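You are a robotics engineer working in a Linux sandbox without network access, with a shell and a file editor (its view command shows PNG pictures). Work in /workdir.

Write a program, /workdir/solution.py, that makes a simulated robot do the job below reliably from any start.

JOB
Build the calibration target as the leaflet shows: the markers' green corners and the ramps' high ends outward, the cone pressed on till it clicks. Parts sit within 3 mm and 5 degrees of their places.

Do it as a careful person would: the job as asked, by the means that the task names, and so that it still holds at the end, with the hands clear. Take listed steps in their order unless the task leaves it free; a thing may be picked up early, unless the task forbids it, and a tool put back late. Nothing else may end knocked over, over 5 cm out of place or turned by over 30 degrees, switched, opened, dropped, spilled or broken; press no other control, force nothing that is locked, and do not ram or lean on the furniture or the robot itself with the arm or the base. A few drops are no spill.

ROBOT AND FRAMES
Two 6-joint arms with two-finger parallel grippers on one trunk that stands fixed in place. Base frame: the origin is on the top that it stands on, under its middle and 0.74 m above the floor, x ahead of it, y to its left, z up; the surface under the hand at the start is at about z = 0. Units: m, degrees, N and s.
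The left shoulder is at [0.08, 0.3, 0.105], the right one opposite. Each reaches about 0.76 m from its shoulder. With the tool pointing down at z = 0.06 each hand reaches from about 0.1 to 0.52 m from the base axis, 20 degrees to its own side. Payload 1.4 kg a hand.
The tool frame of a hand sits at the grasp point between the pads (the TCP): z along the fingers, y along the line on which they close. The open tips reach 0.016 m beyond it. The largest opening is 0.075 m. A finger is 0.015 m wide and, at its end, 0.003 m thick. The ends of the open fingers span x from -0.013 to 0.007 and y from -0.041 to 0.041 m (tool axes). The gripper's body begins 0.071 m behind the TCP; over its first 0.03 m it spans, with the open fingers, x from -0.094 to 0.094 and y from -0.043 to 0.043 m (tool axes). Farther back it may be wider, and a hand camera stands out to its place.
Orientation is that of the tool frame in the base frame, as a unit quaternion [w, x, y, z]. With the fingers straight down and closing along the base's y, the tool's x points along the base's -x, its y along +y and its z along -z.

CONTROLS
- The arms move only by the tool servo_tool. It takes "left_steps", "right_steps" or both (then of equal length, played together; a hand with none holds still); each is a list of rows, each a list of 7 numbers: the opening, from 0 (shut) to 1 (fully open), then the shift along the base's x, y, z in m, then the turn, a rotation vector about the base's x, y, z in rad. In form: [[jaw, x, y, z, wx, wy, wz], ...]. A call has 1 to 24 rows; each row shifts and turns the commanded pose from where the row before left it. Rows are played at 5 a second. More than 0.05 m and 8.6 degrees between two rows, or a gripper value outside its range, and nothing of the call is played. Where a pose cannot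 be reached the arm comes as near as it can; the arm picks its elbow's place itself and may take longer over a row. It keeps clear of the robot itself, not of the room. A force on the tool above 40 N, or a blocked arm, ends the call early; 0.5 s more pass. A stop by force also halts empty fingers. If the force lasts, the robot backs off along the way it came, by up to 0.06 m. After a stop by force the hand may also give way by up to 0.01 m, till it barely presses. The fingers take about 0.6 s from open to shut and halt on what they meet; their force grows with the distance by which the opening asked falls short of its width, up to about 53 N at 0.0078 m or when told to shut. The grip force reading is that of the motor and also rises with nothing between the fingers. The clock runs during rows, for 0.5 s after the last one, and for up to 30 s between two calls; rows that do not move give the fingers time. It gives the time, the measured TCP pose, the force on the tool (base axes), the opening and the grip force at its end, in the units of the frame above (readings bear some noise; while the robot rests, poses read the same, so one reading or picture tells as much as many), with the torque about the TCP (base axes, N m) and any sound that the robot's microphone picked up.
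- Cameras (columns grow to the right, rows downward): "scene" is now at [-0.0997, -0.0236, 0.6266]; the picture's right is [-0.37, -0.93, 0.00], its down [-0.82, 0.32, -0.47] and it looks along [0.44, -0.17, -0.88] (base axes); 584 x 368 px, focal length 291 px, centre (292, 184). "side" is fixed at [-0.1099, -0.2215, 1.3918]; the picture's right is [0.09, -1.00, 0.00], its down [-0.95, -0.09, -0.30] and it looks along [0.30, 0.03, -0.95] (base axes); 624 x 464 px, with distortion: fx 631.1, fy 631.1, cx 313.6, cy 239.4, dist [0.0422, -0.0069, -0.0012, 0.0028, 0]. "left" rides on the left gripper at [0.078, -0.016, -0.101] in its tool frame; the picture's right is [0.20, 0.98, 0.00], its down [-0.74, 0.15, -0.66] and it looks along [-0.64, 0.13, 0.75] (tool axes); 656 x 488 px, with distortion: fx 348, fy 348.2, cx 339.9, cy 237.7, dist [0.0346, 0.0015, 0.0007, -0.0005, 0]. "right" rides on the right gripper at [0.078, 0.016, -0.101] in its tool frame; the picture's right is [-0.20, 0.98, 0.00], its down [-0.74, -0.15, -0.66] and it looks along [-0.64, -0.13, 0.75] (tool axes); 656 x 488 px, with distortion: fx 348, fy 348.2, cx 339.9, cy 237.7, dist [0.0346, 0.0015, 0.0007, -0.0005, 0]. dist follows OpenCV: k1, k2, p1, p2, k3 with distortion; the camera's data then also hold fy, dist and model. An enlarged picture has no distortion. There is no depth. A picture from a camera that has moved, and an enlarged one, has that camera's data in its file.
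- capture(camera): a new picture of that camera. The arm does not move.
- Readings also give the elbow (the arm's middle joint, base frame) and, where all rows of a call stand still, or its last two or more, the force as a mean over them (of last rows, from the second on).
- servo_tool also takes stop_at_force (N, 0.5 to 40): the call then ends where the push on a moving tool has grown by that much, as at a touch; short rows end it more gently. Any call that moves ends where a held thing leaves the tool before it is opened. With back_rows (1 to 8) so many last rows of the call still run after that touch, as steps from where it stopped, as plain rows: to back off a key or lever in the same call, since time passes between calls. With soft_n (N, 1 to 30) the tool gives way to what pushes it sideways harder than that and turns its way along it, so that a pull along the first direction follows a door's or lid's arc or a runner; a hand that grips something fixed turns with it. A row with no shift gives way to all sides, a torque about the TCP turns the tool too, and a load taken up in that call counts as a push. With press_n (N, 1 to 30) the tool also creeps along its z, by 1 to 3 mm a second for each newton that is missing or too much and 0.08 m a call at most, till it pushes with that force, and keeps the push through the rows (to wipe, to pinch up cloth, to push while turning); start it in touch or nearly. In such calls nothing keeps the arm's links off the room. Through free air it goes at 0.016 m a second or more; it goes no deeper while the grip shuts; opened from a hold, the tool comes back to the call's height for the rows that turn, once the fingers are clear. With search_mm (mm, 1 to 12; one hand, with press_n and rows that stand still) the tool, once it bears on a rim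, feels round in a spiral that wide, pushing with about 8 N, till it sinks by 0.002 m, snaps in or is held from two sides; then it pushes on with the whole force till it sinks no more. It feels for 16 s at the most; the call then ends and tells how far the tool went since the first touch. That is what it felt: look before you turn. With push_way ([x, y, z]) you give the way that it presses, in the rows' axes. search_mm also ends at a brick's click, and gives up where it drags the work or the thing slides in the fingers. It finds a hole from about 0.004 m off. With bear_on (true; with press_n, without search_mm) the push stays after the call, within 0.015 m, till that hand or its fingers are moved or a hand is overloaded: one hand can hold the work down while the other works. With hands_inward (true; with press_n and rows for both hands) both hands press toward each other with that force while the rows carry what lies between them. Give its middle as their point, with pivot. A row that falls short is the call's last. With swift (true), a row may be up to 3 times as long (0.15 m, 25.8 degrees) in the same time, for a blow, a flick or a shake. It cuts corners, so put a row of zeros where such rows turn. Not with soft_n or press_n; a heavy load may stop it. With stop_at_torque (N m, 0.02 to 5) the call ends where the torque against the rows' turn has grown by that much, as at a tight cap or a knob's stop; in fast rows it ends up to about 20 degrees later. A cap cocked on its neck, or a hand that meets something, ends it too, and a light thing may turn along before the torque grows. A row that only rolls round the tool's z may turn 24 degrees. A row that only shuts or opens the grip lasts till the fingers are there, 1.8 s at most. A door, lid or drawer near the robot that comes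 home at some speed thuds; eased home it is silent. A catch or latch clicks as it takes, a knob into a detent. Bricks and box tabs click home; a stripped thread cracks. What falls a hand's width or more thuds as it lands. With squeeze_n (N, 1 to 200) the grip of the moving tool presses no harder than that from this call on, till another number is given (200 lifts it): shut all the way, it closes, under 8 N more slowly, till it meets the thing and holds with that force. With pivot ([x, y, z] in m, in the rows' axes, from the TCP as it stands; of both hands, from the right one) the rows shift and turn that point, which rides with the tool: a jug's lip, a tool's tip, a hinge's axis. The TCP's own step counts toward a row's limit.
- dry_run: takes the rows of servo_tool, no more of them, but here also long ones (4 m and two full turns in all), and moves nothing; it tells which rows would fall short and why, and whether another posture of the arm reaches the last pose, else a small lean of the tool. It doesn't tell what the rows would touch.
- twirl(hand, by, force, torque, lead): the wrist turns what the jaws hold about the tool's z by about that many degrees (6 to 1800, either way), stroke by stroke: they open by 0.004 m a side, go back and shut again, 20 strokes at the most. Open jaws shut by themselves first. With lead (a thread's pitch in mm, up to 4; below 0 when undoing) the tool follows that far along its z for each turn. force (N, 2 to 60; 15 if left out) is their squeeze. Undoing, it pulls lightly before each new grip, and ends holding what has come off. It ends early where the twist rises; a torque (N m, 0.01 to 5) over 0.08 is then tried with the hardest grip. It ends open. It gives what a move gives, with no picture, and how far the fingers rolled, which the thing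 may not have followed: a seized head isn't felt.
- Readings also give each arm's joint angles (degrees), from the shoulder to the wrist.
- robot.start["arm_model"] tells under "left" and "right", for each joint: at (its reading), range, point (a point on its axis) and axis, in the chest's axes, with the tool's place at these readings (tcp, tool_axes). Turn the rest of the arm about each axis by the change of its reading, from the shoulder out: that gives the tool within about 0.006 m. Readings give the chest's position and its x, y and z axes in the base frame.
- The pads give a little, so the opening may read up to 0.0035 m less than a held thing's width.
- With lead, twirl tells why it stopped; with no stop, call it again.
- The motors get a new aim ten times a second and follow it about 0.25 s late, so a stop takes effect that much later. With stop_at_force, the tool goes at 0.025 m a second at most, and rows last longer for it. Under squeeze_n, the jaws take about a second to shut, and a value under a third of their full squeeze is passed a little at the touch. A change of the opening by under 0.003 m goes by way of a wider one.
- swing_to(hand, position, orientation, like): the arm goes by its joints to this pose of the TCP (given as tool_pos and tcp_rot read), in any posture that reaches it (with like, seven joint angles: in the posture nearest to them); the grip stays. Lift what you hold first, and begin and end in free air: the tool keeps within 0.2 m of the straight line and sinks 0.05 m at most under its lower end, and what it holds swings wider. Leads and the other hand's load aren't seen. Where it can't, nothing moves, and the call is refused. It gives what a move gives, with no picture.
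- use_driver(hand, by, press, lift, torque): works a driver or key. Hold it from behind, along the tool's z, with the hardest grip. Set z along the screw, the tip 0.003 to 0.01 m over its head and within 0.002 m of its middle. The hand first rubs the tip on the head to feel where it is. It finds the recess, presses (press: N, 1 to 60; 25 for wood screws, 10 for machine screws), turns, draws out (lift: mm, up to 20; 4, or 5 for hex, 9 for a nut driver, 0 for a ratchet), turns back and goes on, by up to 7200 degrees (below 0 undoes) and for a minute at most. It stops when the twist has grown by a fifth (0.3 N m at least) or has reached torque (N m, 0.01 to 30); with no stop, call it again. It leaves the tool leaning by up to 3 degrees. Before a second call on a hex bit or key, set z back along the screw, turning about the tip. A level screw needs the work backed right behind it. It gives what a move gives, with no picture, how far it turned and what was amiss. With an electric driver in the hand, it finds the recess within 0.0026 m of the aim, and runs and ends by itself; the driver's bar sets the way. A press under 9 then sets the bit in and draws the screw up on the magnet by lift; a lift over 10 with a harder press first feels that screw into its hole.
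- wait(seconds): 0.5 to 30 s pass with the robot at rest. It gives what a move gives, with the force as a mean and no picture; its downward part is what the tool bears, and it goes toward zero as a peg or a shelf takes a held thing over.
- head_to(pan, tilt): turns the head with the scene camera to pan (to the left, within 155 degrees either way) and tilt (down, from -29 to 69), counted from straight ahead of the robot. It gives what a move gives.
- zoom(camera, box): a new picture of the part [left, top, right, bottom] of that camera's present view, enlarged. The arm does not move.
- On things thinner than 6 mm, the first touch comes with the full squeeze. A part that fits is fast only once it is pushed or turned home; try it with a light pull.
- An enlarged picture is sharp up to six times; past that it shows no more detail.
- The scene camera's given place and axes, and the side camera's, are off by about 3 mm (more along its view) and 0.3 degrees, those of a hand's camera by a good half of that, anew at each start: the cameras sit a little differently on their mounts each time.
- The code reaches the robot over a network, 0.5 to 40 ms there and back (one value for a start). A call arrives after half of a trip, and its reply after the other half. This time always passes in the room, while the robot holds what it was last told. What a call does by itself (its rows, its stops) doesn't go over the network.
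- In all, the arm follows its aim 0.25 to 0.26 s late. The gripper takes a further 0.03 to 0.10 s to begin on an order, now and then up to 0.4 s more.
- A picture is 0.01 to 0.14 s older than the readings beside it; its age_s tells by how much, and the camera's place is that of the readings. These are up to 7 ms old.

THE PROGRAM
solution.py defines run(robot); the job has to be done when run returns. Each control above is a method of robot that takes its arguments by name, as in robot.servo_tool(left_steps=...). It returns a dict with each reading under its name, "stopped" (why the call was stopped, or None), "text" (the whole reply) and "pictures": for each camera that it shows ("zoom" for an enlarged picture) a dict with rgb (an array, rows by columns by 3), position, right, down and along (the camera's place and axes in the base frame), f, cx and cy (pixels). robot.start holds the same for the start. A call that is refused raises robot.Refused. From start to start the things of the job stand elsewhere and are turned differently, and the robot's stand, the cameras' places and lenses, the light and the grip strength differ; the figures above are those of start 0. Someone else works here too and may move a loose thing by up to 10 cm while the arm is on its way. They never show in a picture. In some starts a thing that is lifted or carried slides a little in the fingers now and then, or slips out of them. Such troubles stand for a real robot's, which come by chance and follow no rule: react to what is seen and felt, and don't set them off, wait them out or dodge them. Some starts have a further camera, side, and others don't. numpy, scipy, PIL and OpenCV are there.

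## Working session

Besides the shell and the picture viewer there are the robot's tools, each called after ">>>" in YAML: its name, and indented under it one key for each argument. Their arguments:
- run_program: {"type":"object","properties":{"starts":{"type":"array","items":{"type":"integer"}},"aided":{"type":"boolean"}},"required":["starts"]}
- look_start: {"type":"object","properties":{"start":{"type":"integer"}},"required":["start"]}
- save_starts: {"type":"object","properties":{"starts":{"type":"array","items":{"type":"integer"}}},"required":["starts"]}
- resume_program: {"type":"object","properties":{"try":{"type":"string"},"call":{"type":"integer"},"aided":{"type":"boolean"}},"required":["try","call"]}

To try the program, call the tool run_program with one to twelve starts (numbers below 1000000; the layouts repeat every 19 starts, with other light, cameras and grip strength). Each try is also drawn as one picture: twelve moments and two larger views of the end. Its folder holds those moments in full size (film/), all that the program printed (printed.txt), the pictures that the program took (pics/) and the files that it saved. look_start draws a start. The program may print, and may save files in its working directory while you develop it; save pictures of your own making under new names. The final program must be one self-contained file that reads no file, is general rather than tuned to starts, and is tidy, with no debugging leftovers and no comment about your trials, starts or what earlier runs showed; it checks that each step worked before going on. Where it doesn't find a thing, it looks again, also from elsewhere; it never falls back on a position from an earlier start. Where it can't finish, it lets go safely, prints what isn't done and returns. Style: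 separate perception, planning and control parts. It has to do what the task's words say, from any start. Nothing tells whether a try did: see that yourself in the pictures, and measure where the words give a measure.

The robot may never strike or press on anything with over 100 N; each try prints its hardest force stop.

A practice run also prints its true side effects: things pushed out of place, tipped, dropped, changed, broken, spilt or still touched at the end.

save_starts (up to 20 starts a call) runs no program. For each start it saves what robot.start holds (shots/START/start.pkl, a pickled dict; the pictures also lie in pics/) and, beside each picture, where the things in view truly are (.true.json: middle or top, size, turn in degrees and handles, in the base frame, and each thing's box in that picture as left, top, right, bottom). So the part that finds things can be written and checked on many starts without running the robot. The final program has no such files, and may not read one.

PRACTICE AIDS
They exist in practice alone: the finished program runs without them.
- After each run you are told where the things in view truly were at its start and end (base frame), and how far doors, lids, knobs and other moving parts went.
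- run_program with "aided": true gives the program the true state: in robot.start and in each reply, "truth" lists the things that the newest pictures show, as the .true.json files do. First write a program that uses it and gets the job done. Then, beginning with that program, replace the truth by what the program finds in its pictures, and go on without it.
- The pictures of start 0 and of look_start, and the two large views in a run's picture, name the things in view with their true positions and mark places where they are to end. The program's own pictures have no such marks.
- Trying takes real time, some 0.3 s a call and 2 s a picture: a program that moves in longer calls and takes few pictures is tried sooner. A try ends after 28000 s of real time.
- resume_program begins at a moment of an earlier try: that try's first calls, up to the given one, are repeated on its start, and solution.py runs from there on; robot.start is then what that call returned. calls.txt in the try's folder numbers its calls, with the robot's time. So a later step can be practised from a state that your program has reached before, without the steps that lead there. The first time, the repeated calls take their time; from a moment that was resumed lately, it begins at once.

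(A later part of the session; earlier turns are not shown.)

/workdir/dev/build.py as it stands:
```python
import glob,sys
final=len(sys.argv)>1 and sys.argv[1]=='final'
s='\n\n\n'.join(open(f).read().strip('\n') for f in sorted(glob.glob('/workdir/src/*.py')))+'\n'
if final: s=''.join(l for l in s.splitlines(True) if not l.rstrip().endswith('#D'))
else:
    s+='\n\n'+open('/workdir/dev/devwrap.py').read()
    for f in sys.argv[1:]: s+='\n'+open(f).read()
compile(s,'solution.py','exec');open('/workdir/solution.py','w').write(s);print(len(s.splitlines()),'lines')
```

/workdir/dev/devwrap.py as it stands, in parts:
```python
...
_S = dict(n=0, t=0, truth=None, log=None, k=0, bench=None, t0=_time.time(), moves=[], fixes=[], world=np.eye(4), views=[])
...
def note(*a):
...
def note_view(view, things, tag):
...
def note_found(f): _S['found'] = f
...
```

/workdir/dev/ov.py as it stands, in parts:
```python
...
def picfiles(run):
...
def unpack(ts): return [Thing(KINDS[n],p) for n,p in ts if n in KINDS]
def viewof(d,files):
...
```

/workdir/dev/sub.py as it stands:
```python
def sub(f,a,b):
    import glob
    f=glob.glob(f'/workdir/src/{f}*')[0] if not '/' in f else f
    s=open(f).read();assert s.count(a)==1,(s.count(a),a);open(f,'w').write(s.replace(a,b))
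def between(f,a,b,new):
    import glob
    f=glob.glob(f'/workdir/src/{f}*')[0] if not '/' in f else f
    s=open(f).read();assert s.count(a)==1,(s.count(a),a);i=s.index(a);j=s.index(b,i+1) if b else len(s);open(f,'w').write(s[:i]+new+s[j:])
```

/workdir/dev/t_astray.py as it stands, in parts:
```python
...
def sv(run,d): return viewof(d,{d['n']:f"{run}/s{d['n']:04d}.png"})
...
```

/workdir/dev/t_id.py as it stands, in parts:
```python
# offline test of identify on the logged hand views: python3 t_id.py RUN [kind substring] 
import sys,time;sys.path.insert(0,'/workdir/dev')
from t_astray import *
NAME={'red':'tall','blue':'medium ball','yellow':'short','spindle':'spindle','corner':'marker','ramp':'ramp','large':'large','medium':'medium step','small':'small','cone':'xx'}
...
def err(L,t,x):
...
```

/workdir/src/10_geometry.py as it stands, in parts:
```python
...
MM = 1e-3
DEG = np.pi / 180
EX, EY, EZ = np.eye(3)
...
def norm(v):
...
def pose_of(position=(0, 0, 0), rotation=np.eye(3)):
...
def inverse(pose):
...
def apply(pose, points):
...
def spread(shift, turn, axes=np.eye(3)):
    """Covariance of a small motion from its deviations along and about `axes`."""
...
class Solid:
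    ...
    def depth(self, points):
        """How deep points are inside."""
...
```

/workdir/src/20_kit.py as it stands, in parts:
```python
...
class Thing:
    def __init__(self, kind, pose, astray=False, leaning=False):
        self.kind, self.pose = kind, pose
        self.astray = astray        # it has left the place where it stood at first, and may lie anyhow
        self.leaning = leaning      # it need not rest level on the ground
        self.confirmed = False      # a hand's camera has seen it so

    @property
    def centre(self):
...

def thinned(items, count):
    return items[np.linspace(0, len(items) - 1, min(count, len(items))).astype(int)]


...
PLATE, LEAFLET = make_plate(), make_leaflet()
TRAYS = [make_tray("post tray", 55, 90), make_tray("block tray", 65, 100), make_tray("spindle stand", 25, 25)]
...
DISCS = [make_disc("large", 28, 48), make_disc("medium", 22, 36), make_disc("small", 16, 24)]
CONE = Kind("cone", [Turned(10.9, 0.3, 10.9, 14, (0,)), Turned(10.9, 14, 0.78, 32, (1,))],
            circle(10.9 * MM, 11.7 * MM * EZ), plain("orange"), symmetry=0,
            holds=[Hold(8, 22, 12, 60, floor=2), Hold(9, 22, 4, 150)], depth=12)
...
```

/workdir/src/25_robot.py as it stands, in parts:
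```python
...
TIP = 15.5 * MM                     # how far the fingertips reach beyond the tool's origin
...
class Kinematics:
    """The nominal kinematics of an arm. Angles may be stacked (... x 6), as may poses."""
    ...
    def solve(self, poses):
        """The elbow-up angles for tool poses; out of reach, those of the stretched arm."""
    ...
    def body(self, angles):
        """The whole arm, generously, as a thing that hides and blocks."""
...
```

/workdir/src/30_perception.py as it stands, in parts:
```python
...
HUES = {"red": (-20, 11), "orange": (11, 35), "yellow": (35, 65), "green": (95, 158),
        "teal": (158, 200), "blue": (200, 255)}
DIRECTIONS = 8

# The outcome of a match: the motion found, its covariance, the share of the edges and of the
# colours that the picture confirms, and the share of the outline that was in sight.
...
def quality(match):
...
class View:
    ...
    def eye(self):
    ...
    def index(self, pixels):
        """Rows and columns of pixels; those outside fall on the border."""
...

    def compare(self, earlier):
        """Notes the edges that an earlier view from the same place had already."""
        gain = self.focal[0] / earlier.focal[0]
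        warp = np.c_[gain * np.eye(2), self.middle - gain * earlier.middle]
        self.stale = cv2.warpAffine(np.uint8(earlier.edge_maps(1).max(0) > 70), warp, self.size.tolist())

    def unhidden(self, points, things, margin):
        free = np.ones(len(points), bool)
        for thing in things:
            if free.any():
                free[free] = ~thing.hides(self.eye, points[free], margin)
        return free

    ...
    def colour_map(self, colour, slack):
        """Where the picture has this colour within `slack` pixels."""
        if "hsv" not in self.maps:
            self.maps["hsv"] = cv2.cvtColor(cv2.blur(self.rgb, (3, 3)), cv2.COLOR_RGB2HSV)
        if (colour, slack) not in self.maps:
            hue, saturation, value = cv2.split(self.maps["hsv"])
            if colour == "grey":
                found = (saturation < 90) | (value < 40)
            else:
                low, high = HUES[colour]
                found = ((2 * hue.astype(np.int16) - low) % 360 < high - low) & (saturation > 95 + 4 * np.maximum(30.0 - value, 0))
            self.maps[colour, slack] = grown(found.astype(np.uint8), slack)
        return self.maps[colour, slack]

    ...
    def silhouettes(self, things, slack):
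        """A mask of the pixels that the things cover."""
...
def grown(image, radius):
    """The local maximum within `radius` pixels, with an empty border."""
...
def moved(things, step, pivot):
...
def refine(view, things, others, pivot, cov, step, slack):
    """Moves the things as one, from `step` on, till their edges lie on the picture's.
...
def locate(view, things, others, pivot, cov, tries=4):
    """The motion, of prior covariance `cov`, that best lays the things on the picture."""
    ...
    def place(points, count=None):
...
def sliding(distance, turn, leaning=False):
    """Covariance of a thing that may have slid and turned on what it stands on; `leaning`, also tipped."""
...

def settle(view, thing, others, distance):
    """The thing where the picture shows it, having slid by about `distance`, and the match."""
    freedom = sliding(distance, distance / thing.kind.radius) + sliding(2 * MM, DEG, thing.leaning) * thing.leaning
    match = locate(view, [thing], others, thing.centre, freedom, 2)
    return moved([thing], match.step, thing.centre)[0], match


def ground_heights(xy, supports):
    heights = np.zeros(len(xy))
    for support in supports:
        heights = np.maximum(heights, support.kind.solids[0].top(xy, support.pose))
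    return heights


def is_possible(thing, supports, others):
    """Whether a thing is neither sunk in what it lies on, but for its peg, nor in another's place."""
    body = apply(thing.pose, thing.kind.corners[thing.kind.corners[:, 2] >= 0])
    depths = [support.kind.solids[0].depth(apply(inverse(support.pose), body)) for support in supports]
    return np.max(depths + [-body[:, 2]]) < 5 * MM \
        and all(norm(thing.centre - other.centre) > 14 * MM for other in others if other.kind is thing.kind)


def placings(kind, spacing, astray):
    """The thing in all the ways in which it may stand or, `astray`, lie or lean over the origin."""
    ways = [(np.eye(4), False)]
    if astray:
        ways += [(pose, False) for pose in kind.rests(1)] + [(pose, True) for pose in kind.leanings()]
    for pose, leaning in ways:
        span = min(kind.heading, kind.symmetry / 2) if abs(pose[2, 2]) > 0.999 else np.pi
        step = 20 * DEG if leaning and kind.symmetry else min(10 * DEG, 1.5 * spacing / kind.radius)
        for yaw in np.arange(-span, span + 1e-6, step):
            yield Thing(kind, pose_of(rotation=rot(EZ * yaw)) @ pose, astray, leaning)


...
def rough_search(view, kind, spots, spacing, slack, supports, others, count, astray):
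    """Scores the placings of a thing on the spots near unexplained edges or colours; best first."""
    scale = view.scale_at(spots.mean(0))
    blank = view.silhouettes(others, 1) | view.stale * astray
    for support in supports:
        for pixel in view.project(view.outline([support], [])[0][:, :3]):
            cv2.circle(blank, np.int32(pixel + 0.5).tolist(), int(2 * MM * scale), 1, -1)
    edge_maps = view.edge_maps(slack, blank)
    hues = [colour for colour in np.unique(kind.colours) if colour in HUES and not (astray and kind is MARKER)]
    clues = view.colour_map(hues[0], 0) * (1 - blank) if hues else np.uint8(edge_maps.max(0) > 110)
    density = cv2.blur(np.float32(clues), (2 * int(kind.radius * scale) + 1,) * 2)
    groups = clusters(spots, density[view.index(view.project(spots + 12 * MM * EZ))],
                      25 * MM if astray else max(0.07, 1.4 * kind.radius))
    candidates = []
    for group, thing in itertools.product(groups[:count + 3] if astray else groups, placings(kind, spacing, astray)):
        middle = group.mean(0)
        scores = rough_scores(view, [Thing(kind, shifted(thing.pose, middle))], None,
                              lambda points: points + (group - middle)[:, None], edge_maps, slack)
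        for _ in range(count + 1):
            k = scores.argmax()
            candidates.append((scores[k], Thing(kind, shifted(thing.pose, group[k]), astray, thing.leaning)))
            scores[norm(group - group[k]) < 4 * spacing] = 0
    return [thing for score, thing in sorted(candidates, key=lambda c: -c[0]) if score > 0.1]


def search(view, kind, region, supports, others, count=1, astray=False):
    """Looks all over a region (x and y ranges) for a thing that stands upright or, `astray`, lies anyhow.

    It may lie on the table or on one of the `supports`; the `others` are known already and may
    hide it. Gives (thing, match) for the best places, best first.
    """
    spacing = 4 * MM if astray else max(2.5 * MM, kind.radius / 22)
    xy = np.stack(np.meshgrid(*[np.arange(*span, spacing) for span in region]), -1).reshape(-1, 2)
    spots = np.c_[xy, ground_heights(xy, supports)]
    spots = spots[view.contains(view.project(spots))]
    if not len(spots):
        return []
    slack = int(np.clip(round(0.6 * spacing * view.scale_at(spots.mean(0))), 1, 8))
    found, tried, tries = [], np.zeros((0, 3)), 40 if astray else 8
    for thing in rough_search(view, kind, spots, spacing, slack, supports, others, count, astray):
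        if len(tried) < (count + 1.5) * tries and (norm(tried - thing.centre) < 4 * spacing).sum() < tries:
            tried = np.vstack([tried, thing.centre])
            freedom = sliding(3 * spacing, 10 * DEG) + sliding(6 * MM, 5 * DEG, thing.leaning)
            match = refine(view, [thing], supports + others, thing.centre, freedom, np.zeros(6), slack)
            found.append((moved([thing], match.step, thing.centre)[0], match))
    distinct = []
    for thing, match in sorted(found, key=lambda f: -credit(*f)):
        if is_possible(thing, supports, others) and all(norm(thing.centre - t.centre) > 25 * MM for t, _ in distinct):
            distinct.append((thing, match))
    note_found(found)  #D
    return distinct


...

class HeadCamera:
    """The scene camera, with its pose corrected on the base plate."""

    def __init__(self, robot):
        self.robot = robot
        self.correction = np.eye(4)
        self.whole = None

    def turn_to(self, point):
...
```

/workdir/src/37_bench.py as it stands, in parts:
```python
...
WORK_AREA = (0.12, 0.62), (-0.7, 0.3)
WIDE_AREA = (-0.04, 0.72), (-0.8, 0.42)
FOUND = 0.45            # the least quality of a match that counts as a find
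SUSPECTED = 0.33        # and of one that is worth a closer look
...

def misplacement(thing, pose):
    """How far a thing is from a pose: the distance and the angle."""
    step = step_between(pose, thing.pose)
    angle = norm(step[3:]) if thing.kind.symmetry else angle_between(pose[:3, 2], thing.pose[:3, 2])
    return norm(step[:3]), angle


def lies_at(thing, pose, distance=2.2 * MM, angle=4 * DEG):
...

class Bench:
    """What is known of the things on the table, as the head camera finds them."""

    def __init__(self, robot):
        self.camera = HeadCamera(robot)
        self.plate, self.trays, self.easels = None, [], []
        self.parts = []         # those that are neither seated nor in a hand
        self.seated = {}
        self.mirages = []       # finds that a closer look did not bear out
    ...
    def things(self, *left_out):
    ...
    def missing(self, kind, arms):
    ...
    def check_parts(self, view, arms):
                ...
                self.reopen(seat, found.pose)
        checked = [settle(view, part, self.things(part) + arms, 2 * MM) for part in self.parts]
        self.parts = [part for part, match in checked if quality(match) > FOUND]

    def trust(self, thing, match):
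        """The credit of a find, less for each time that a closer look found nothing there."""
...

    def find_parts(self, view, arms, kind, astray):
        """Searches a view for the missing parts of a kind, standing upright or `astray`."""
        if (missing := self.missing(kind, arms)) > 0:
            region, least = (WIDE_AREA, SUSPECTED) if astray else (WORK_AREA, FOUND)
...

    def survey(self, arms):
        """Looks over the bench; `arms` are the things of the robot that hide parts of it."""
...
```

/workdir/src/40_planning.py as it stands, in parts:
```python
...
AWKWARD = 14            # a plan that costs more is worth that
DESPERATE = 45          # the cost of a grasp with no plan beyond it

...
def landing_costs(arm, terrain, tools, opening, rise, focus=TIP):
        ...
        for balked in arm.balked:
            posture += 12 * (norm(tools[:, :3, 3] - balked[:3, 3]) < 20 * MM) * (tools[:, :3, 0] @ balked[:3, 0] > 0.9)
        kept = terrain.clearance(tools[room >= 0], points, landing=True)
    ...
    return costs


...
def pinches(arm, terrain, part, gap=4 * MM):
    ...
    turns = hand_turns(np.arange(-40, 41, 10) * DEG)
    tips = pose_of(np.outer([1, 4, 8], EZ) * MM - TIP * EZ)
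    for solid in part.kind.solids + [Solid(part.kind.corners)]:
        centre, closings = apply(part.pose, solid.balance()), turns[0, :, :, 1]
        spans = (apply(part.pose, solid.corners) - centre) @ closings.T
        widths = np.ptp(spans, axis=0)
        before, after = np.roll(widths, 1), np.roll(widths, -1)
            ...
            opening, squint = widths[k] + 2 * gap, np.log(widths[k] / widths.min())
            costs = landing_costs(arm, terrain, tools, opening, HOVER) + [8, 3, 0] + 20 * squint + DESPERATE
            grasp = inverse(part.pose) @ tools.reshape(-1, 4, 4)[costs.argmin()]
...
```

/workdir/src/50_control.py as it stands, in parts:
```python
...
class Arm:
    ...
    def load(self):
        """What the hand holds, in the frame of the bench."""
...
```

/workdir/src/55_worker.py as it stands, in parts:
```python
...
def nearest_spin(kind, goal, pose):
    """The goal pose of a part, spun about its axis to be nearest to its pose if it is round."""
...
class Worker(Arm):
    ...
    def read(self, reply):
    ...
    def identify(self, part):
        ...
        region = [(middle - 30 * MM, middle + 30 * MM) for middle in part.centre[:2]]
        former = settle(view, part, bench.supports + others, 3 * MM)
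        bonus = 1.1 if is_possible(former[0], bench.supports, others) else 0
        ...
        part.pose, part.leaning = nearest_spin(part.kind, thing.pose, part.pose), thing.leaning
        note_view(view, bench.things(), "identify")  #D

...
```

View /workdir/view/a.png

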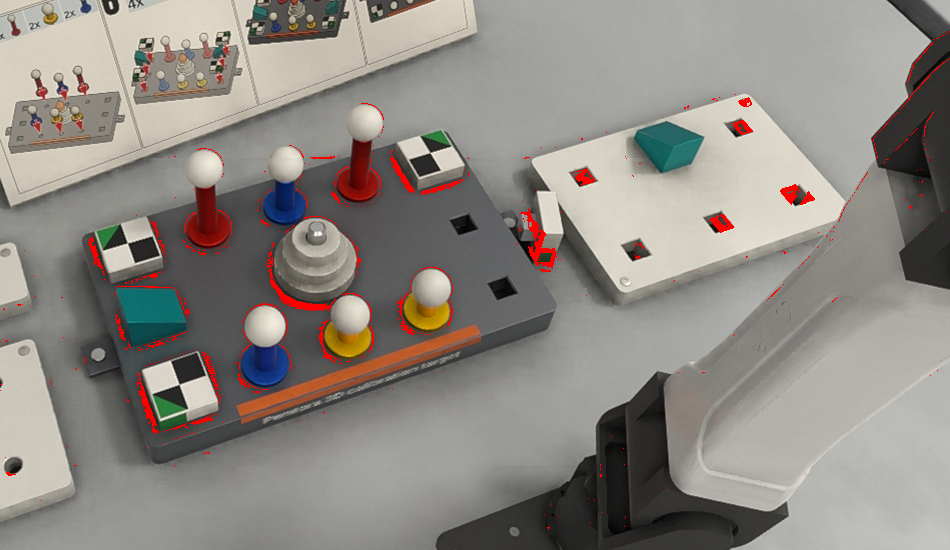

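```bash
cd /workdir && rm -f view/* && cat > /tmp/e.py <<'E'
import sys;sys.path.insert(0,'/workdir/dev')
from sub import *
between('30','    def compare(','    def unhidden(','''    def compare(self, earlier):
        """Notes the pixels that look as they did in an earlier view from the same place."""
        gain = self.focal[0] / earlier.focal[0]
        before = cv2.warpAffine(earlier.image, np.c_[gain * np.eye(2), self.middle - gain * earlier.middle], self.size.tolist())
        before *= np.median(self.image / (before + 1e-3))
        change = np.abs(self.image - np.clip(self.image, cv2.erode(before, None), cv2.dilate(before, None))).max(2)
        self.stale = 1 - grown(cv2.erode(np.uint8(change > 8), None), 4)

''')
between('30','            if colour == "grey":','            self.maps[colour, slack] =','''            if colour in SHADES:
                low, high = SHADES[colour]
                found = ((saturation < 90) | (value < 40)) & (low <= value) & (value <= high)
            else:
                low, high = HUES[colour]
                vivid = saturation > 95 + 4 * np.maximum(30.0 - value, 0)
                found = vivid & ((2 * hue.astype(np.int16) - low) % 360 < high - low)
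''')
sub('30','DIRECTIONS = 8\n','SHADES = {"black": (0, 105), "grey": (0, 255), "white": (52, 255)}\nDIRECTIONS = 8\n')
sub('30','blank = view.silhouettes(others, 1) | view.stale * astray','blank = view.silhouettes(others, int(3.5 * MM * scale)) | view.stale if astray else view.silhouettes(others, 1)')
sub('30','groups[:count + 3] if astray','groups[:count + 5] if astray')
between('30','            freedom = sliding(3 * spacing','class HeadCamera','''            freedom = sliding(3 * spacing, 10 * DEG) + sliding(6 * MM, 5 * DEG, thing.leaning) + VIEW_ERROR * astray
            match = refine(view, [thing], supports + others, thing.centre, freedom, np.zeros(6), slack)
            found.append((as_matched(thing, match), match))
    distinct = []
    for thing, match in sorted(found, key=lambda find: -credit(*find)):
        if is_possible(thing, supports, others) and not any(
                thing.leaning >= other.leaning and lies_at(thing, other.pose, 8 * MM, 15 * DEG) for other, _ in distinct):
            distinct.append((thing, match))
    note_found(found)  #D
    return distinct


def credit(thing, match):
    """How far a find is believed; a leaning pose has more freedom to fit by chance."""
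    return quality(match) * match.colours * (0.9 if thing.leaning else 1)


def corroboration(thing, sightings):
    """The mean credit of a thing's pose in several views, each given with the other things in it."""
    freedom = sliding(2 * MM, 3 * DEG, thing.leaning) + VIEW_ERROR
    return np.mean([credit(thing, locate(view, [thing], others, thing.centre, freedom, 2)) for view, others in sightings])


''')
between('30','def settle(','def ground_heights','''def as_matched(thing, match):
    """The thing where a match puts it; unless it leans, it stays level on the ground."""
    return moved([thing], match.step * (1 if thing.leaning else np.array([1, 1, 0, 0, 0, 1])), thing.centre)[0]


def settle(view, thing, others, distance):
    """The thing where the picture shows it, having slid by about `distance`, and the match."""
    freedom = sliding(distance, distance / thing.kind.radius, thing.leaning) + VIEW_ERROR * thing.astray
    match = locate(view, [thing], others, thing.centre, freedom, 2)
    return as_matched(thing, match), match


''')
sub('30','DIRECTIONS = 8\n','DIRECTIONS = 8\nVIEW_ERROR = spread(2.5 * MM, 0.7 * DEG)        # of a camera\'s pose, far from the fixtures\n')
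sub('30','''norm(thing.centre - other.centre) > 14 * MM for other in others if other.kind is thing.kind)''','''not lies_at(thing, other.pose, 25 * MM, 30 * DEG) for other in others if other.kind is thing.kind)''')
# move misplacement/lies_at to the kit
s=open('/workdir/src/37_bench.py').read();i=s.index('def misplacement');j=s.index('class Bench');blk=s[i:j];open('/workdir/src/37_bench.py','w').write(s[:i]+s[j:])
sub('20','def thinned(',blk+'def thinned(')
sub('20',"""        self.confirmed = False      # a hand's camera has seen it so
""","""        self.confirmed = False      # a hand's camera has seen it so
        self.sightings = []         # views of it, each with the other things that it shows
""")
between('37','        checked = [settle(','    def trust(','''        parts, self.parts = self.parts, []
        for k, part in enumerate(parts):
            others = self.things() + parts[k + 1:] + arms
            found, match = settle(view, part, others, 2 * MM)
            if quality(match) > FOUND:
                self.add_part(found, view, others)

    def add_part(self, part, view, others):
        part.sightings.append((view, others))
        self.parts.append(part)

''')
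between('37','        if (missing := self.missing(kind, arms)) > 0:','    def survey(','''        if (missing := self.missing(kind, arms)) <= 0:
            return
        region, least = (WIDE_AREA, SUSPECTED) if astray else (WORK_AREA, FOUND)
        others, chosen = self.things(*self.supports) + arms, []
        found = search(view, kind, region, self.supports, others, missing, astray)
        note("search", kind.name, astray, [(t.centre, t.pose[2, :3], quality(m)) for t, m in found[:missing + 2]])  #D
        for thing, match in sorted(found, key=lambda find: -self.trust(*find)):
            if self.trust(thing, match) > least and all(norm(thing.centre - other.centre) > 25 * MM for other in chosen):
                chosen.append(Thing(kind, thing.pose, astray or bool(self.first_view), thing.leaning))
        for thing in chosen[:missing]:
            self.add_part(thing, view, self.supports + others)

''')
between('55','        former = settle(view, part','        note_view(view, bench.things(), "identify")','''        finds = [part] + [thing for thing, _ in search(view, part.kind, region, bench.supports, others, astray=True)[:7]]
        part.sightings = part.sightings[-3:] + [(view, bench.supports + others)]
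        scores = [corroboration(thing, part.sightings) for thing in finds]
        thing = finds[np.argmax(scores)] if max(scores) > 1.03 * scores[0] else part
        note("identify", [(finds[k].centre, finds[k].pose[2, :3], finds[k].leaning, scores[k]) for k in [0, *np.argsort(scores)[::-1][:2]]])  #D
        part.pose, part.leaning = nearest_spin(part.kind, thing.pose, part.pose), thing.leaning
''')
sub('40','''    tips = pose_of(np.outer([1, 4, 8], EZ) * MM - TIP * EZ)
''','')
sub('40','''        spans = (apply(part.pose, solid.corners) - centre) @ closings.T
''','''        corners = apply(part.pose, solid.corners) - centre
        tips = pose_of(np.outer([-0.35, 0.05, 0.3, 0.6], EZ) * corners[:, 2].max() - TIP * EZ)
        spans = corners @ closings.T
''')
sub('40','[8, 3, 0] + 20','[20, 8, 3, 0] + 20')
sub('40','DESPERATE = 45 ','DESPERATE = 65 ')
sub('40','posture += 12 *','posture += 20 *')
E
python3 /tmp/e.py; python3 dev/build.py; cat > dev/t_seq.py <<'E'
# replay head search + identify sequences offline: python3 t_seq.py RUNGLOB [kind regex]
import sys,time;sys.path.insert(0,'/workdir/dev')
from t_id import *
lib._S['log']=open('/dev/null','w')
def tr(L,t,truth):
    if t.kind is CONE: return f"up{t.pose[2,2]:.1f}{'L'*t.leaning}"
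    xs=[x for x in truth if NAME[t.kind.name.split()[0]] in x['name']]
    if not xs: return '?'
    x=min(xs,key=lambda x:err(L,t,x)[0]);e=err(L,t,x);a=e[1] if t.kind not in DISCS else min(e[1],180-e[1])
    if t.kind.symmetry and abs(t.pose[2,0])<.9: a=max(a,abs((np.arctan2(-t.pose[1,0],-t.pose[0,0])/DEG-x['yaw']+180)%360-180))
    return ('ok' if e[0]<9 and a<10 else f"BAD({e[0]:.0f},{a:.0f})")+'L'*t.leaning
for run in sorted(glob.glob(f'/workdir/runs/{sys.argv[1]}')):
    L=load(run+'/log.pkl');F=picfiles(run);S=L['surveys'];first=sv(run,S[0]);log=open(run+'/log.txt').read().splitlines()
    for i,s in enumerate(S[1:-1],1):
        if not os.path.exists(f"{run}/v{s['n']:04d}_survey.jpg"): continue
        why=[l for l in log if ' SETBACK ' in l and int(l.split()[0])<s['n']]
        if not why or not('practice' in why[-1] or 'cone is not' in why[-1]) or s['n']-int(why[-1].split()[0])>25: continue
        m=[re.search(r'search (.*) False',l) for l in log if l.startswith(f"{s['n']} ") and ' False [' in l]
        kind=KINDS[m[0][1]]
        if len(sys.argv)>2 and not re.search(sys.argv[2],kind.name): continue
        th=unpack(s['things']);sup=[t for t in th if t.kind in [PLATE]+TRAYS]
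        ins=[l for l in log if l.startswith(f"{s['n']} ") and ' INSPECT ' in l];c=None
        if ins:
            c=np.array([float(x) for x in re.search(r'\[([^\]]*)\]',ins[0])[1].split()]);th=[t for t in th if norm(t.centre-c)>1e-3]
        arms=[Kinematics(L['start']['arm_model'][a],L['start']['chest position']).body([w for w in L['wrench'] if w['side']==a and w['n']<=s['n']][-1]['motors']) for a in ('left','right')]
        oth=[t for t in th if t not in sup]+arms;v=sv(run,s);v.compare(first);t0=time.time()
        f=search(v,kind,WORK_AREA,sup,oth)
        if not f or credit(*f[0])<FOUND: f=search(v,kind,WIDE_AREA,sup,oth,1,True)
        out=[run[-8:],s['n'],kind.name]
        if not f: print(*out,'nothing');continue
        part=f[0][0];part.astray=True;part.sightings=[(v,sup+oth)];out+=[f"H {tr(L,part,s['truth'])} {credit(*f[0]):.2f} {time.time()-t0:.0f}s"]
        end=min([int(l.split()[0]) for l in log if (' closed ' in l or 'SETBACK' in l) and int(l.split()[0])>s['n']]+[9999])
        for s2 in [x for x in S[i+1:] if x['n']<end and os.path.exists(f"{run}/v{x['n']:04d}_identify.jpg")][:int(os.environ.get('N',2))]:
            if c is None or norm(c-part.centre)>.04: break
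            d=[d for d in L['views'] if d['n']==s2['n']+1 and d['things'][0][0]==kind.name][0];v2=viewof(d,F);o2=[o for o in unpack(d['others']) if o.kind not in [PLATE]+TRAYS]
            finds=[part]+[t for t,_ in search(v2,kind,[(m-.03,m+.03) for m in part.centre[:2]],sup,o2,astray=True)[:7]]
            part.sightings=part.sightings[-3:]+[(v2,sup+o2)];sc=[corroboration(t,part.sightings) for t in finds]
            t=finds[np.argmax(sc)] if max(sc)>1.03*sc[0] else part;part.pose,part.leaning=t.pose,t.leaning
            rival=max([x for x,u in zip(sc,finds) if not lies_at(u,t.pose,.012,20*DEG)]+[0])
            out+=[f"| {tr(L,part,s2['truth'])} {max(sc):.2f}/{rival:.2f}"]
        print(*out,f"{time.time()-t0:.0f}s",flush=True)
E
export OMP_NUM_THREADS=1 OPENBLAS_NUM_THREADS=1; (N=3 python3 dev/t_seq.py '012_start?' > /tmp/a.txt 2>&1 &  N=3 python3 dev/t_seq.py '012_start1?' > /tmp/b.txt 2>&1; wait); cat /tmp/a.txt /tmp/b.txt
```

```text
2180 lines
Still running in the background as job /tmp/bash_jobs.1000/e05aa70e4920 (pid 5744).
```

```bash
cat /tmp/a.txt /tmp/b.txt
```

```text
2_start2 147 cone H up1.0 0.74 1s | up1.0 0.72/0.51 | up1.0 0.66/0.36 | up1.0 0.69/0.35 25s
2_start2 242 cone H up1.0 0.71 1s | up1.0 0.74/0.55 | up1.0 0.73/0.57 18s
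2_start2 304 red ball post H ok 0.67 15s | ok 0.65/0.25 | ok 0.67/0.26 52s
2_start2 532 corner marker H ok 0.59 36s | ok 0.59/0.59 | ok 0.58/0.58 | ok 0.60/0.59 114s
2_start2 675 corner marker H ok 0.75 36s | ok 0.73/0.67 | ok 0.73/0.69 84s
2_start2 821 ramp block H BAD(7,90) 0.46 2s | ok 0.81/0.52 | ok 0.82/0.26 27s
2_start2 947 corner marker H BAD(16,0) 0.83 2s | BAD(16,0) 0.72/0.72 | BAD(16,0) 0.72/0.72 34s
2_start2 1037 corner marker H BAD(14,0) 0.79 2s | BAD(14,0) 0.80/0.79 | BAD(14,0) 0.79/0.79 30s
2_start2 1121 ramp block H okL 0.70 21s | okL 0.64/0.34 | okL 0.61/0.25 48s
2_start8 175 cone H up1.0 0.57 0s | up1.0 0.64/0.56 | up1.0 0.65/0.35 | up1.0 0.66/0.47 24s
2_start8 237 red ball post H ok 0.72 12s | ok 0.71/0.21 | ok 0.70/0.15 36s
2_start8 427 red ball post H okL 0.63 12s | okL 0.55/0.52 | okL 0.56/0.46 39s
2_start8 622 blue ball post H ok 0.76 12s | ok 0.73/0.65 19s
2_start8 703 corner marker H BAD(1,179) 0.64 29s | BAD(1,179) 0.64/0.64 | ok 0.64/0.59 64s
2_start8 941 corner marker H BAD(51,0) 0.53 1s | BAD(42,90)L 0.31/0.27 | okL 0.45/0.35 37s
2_start8 1001 ramp block H ok 0.73 21s | ok 0.74/0.45 | ok 0.75/0.48 49s
2_start8 1186 corner marker H ok 0.73 1s | ok 0.76/0.41 | ok 0.75/0.39 36s
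2_start8 1246 ramp block H ok 0.81 21s | ok 0.83/0.46 | ok 0.84/0.44 45s
_start14 53 spindle H BAD(16,0) 0.63 2s | BAD(16,0) 0.65/0.65 | ok 0.69/0.66 21s
_start14 109 large step disc H ok 0.90 2s | ok 0.92/0.83 | ok 0.91/0.82 20s
_start14 248 cone H up1.0 0.64 0s | up1.0 0.70/0.52 | up1.0 0.69/0.52 15s
_start14 460 corner marker H okL 0.65 38s | okL 0.66/0.65 | okL 0.68/0.61 | okL 0.70/0.29 116s
_start14 549 corner marker H ok 0.60 39s | ok 0.62/0.62 | ok 0.68/0.68 84s
_start14 698 ramp block H BAD(8,150) 0.51 2s | ok 0.76/0.40 | ok 0.73/0.46 43s
_start14 844 corner marker H BAD(4,10)L 0.59 24s | ok 0.70/0.45 | ok 0.74/0.43 | ok 0.68/0.47 83s
_start16 119 medium step disc H ok 0.85 1s | ok 0.86/0.76 | ok 0.86/0.77 15s
_start16 173 small step disc H ok 0.75 1s | ok 0.78/0.68 | ok 0.76/0.53 14s
_start16 233 cone nothing
_start16 390 red ball post H ok 0.60 13s | ok 0.63/0.41 | ok 0.65/0.56 37s
_start16 488 yellow ball post H BAD(15,0) 0.62 0s | okL 0.58/0.54 | okL 0.58/0.54 15s
_start16 640 ramp block H ok 0.85 19s | ok 0.83/0.37 | ok 0.82/0.39 51s
_start16 773 corner marker H ok 0.67 29s | ok 0.63/0.40 | ok 0.65/0.35 63s
_start16 862 corner marker H ok 0.68 30s 30s
_start16 1008 ramp block H ok 0.72 22s | ok 0.72/0.44 | ok 0.71/0.63 52s
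```

```bash
cd /workdir && cat > /tmp/e.py <<'E'
import sys;sys.path.insert(0,'/workdir/dev')
from sub import *
between('30','def is_possible(','def placings(','''def is_possible(thing, supports, others):
    """Whether a thing is neither in another's place nor sunk in what it lies on; its peg may be in a hole."""
    corners = apply(thing.pose, thing.kind.corners)
    body = corners[thing.kind.corners[:, 2] >= 0]
    depths = [support.kind.solids[0].depth(apply(inverse(support.pose), body)).max() for support in supports]
    double = any(other.kind is thing.kind and lies_at(thing, other.pose, 25 * MM, 30 * DEG) for other in others)
    return not double and max(depths + [-corners[:, 2].min()]) < 5 * MM


''')
between('30','    return np.mean([credit(thing, locate','class HeadCamera','''    matches = [locate(view, [thing], others, thing.centre, freedom, 2) for view, others in sightings]
    return np.mean([credit(thing, match) - 0.005 * match.step @ np.linalg.solve(freedom, match.step) for match in matches])


''')
sub('55','max(scores) > 1.03 * scores[0]','max(scores) > scores[0] + 0.015')
sub('/workdir/dev/t_seq.py','max(sc)>1.03*sc[0]','max(sc)>.015+sc[0]')
E
python3 /tmp/e.py; export OMP_NUM_THREADS=1 OPENBLAS_NUM_THREADS=1; (N=2 timeout 560 python3 dev/t_seq.py '012_start2' 'marker|cone' > /tmp/a.txt 2>&1 &  N=2 timeout 560 python3 dev/t_seq.py '01[12]_start*' 'spindle|yellow' > /tmp/b.txt 2>&1; wait); cat /tmp/a.txt /tmp/b.txt
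```

```text
2_start2 147 cone H up1.0 0.74 0s | up1.0 0.70/0.50 | up1.0 0.64/0.35 14s
2_start2 242 cone H up1.0 0.71 0s | up1.0 0.73/0.54 | up1.0 0.72/0.57 10s
2_start2 532 corner marker H ok 0.59 20s | ok 0.59/0.59 | ok 0.58/0.57 54s
2_start2 675 corner marker H ok 0.75 30s | ok 0.73/0.67 | ok 0.73/0.69 63s
2_start2 947 corner marker H ok 0.72 2s 2s
2_start2 1037 corner marker H ok 0.72 2s 2s
1_start1 351 yellow ball post H okL 0.67 9s | okL 0.62/0.37 | okL 0.61/0.32 24s
1_start1 621 yellow ball post H ok 0.70 0s | ok 0.73/0.00 | ok 0.74/0.00 1s
_start12 684 yellow ball post H ok 0.73 8s | ok 0.67/0.44 | ok 0.68/0.42 23s
_start17 410 yellow ball post H ok 0.71 9s | ok 0.70/0.30 | ok 0.71/0.36 23s
1_start6 53 spindle H okL 0.47 10s | BAD(9,0) 0.44/0.27 17s
1_start6 408 yellow ball post H ok 0.70 11s | ok 0.69/0.31 | ok 0.69/0.41 31s
1_start6 852 yellow ball post H ok 0.73 8s | ok 0.73/0.37 15s
_start14 53 spindle H BAD(16,0) 0.63 1s | ok 0.65/0.61 | ok 0.69/0.62 16s
_start16 488 yellow ball post H BAD(15,0) 0.62 0s | okL 0.58/0.52 | okL 0.58/0.51 14s
```

```bash
cd /workdir && python3 dev/build.py && rm -rf src_013 && cp -r src src_013
df -h /workdir | tail -1; du -sh runs
```

```text
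2182 lines
/dev/vda        252G  9.9G   72G  13% /
8.4G	runs
```

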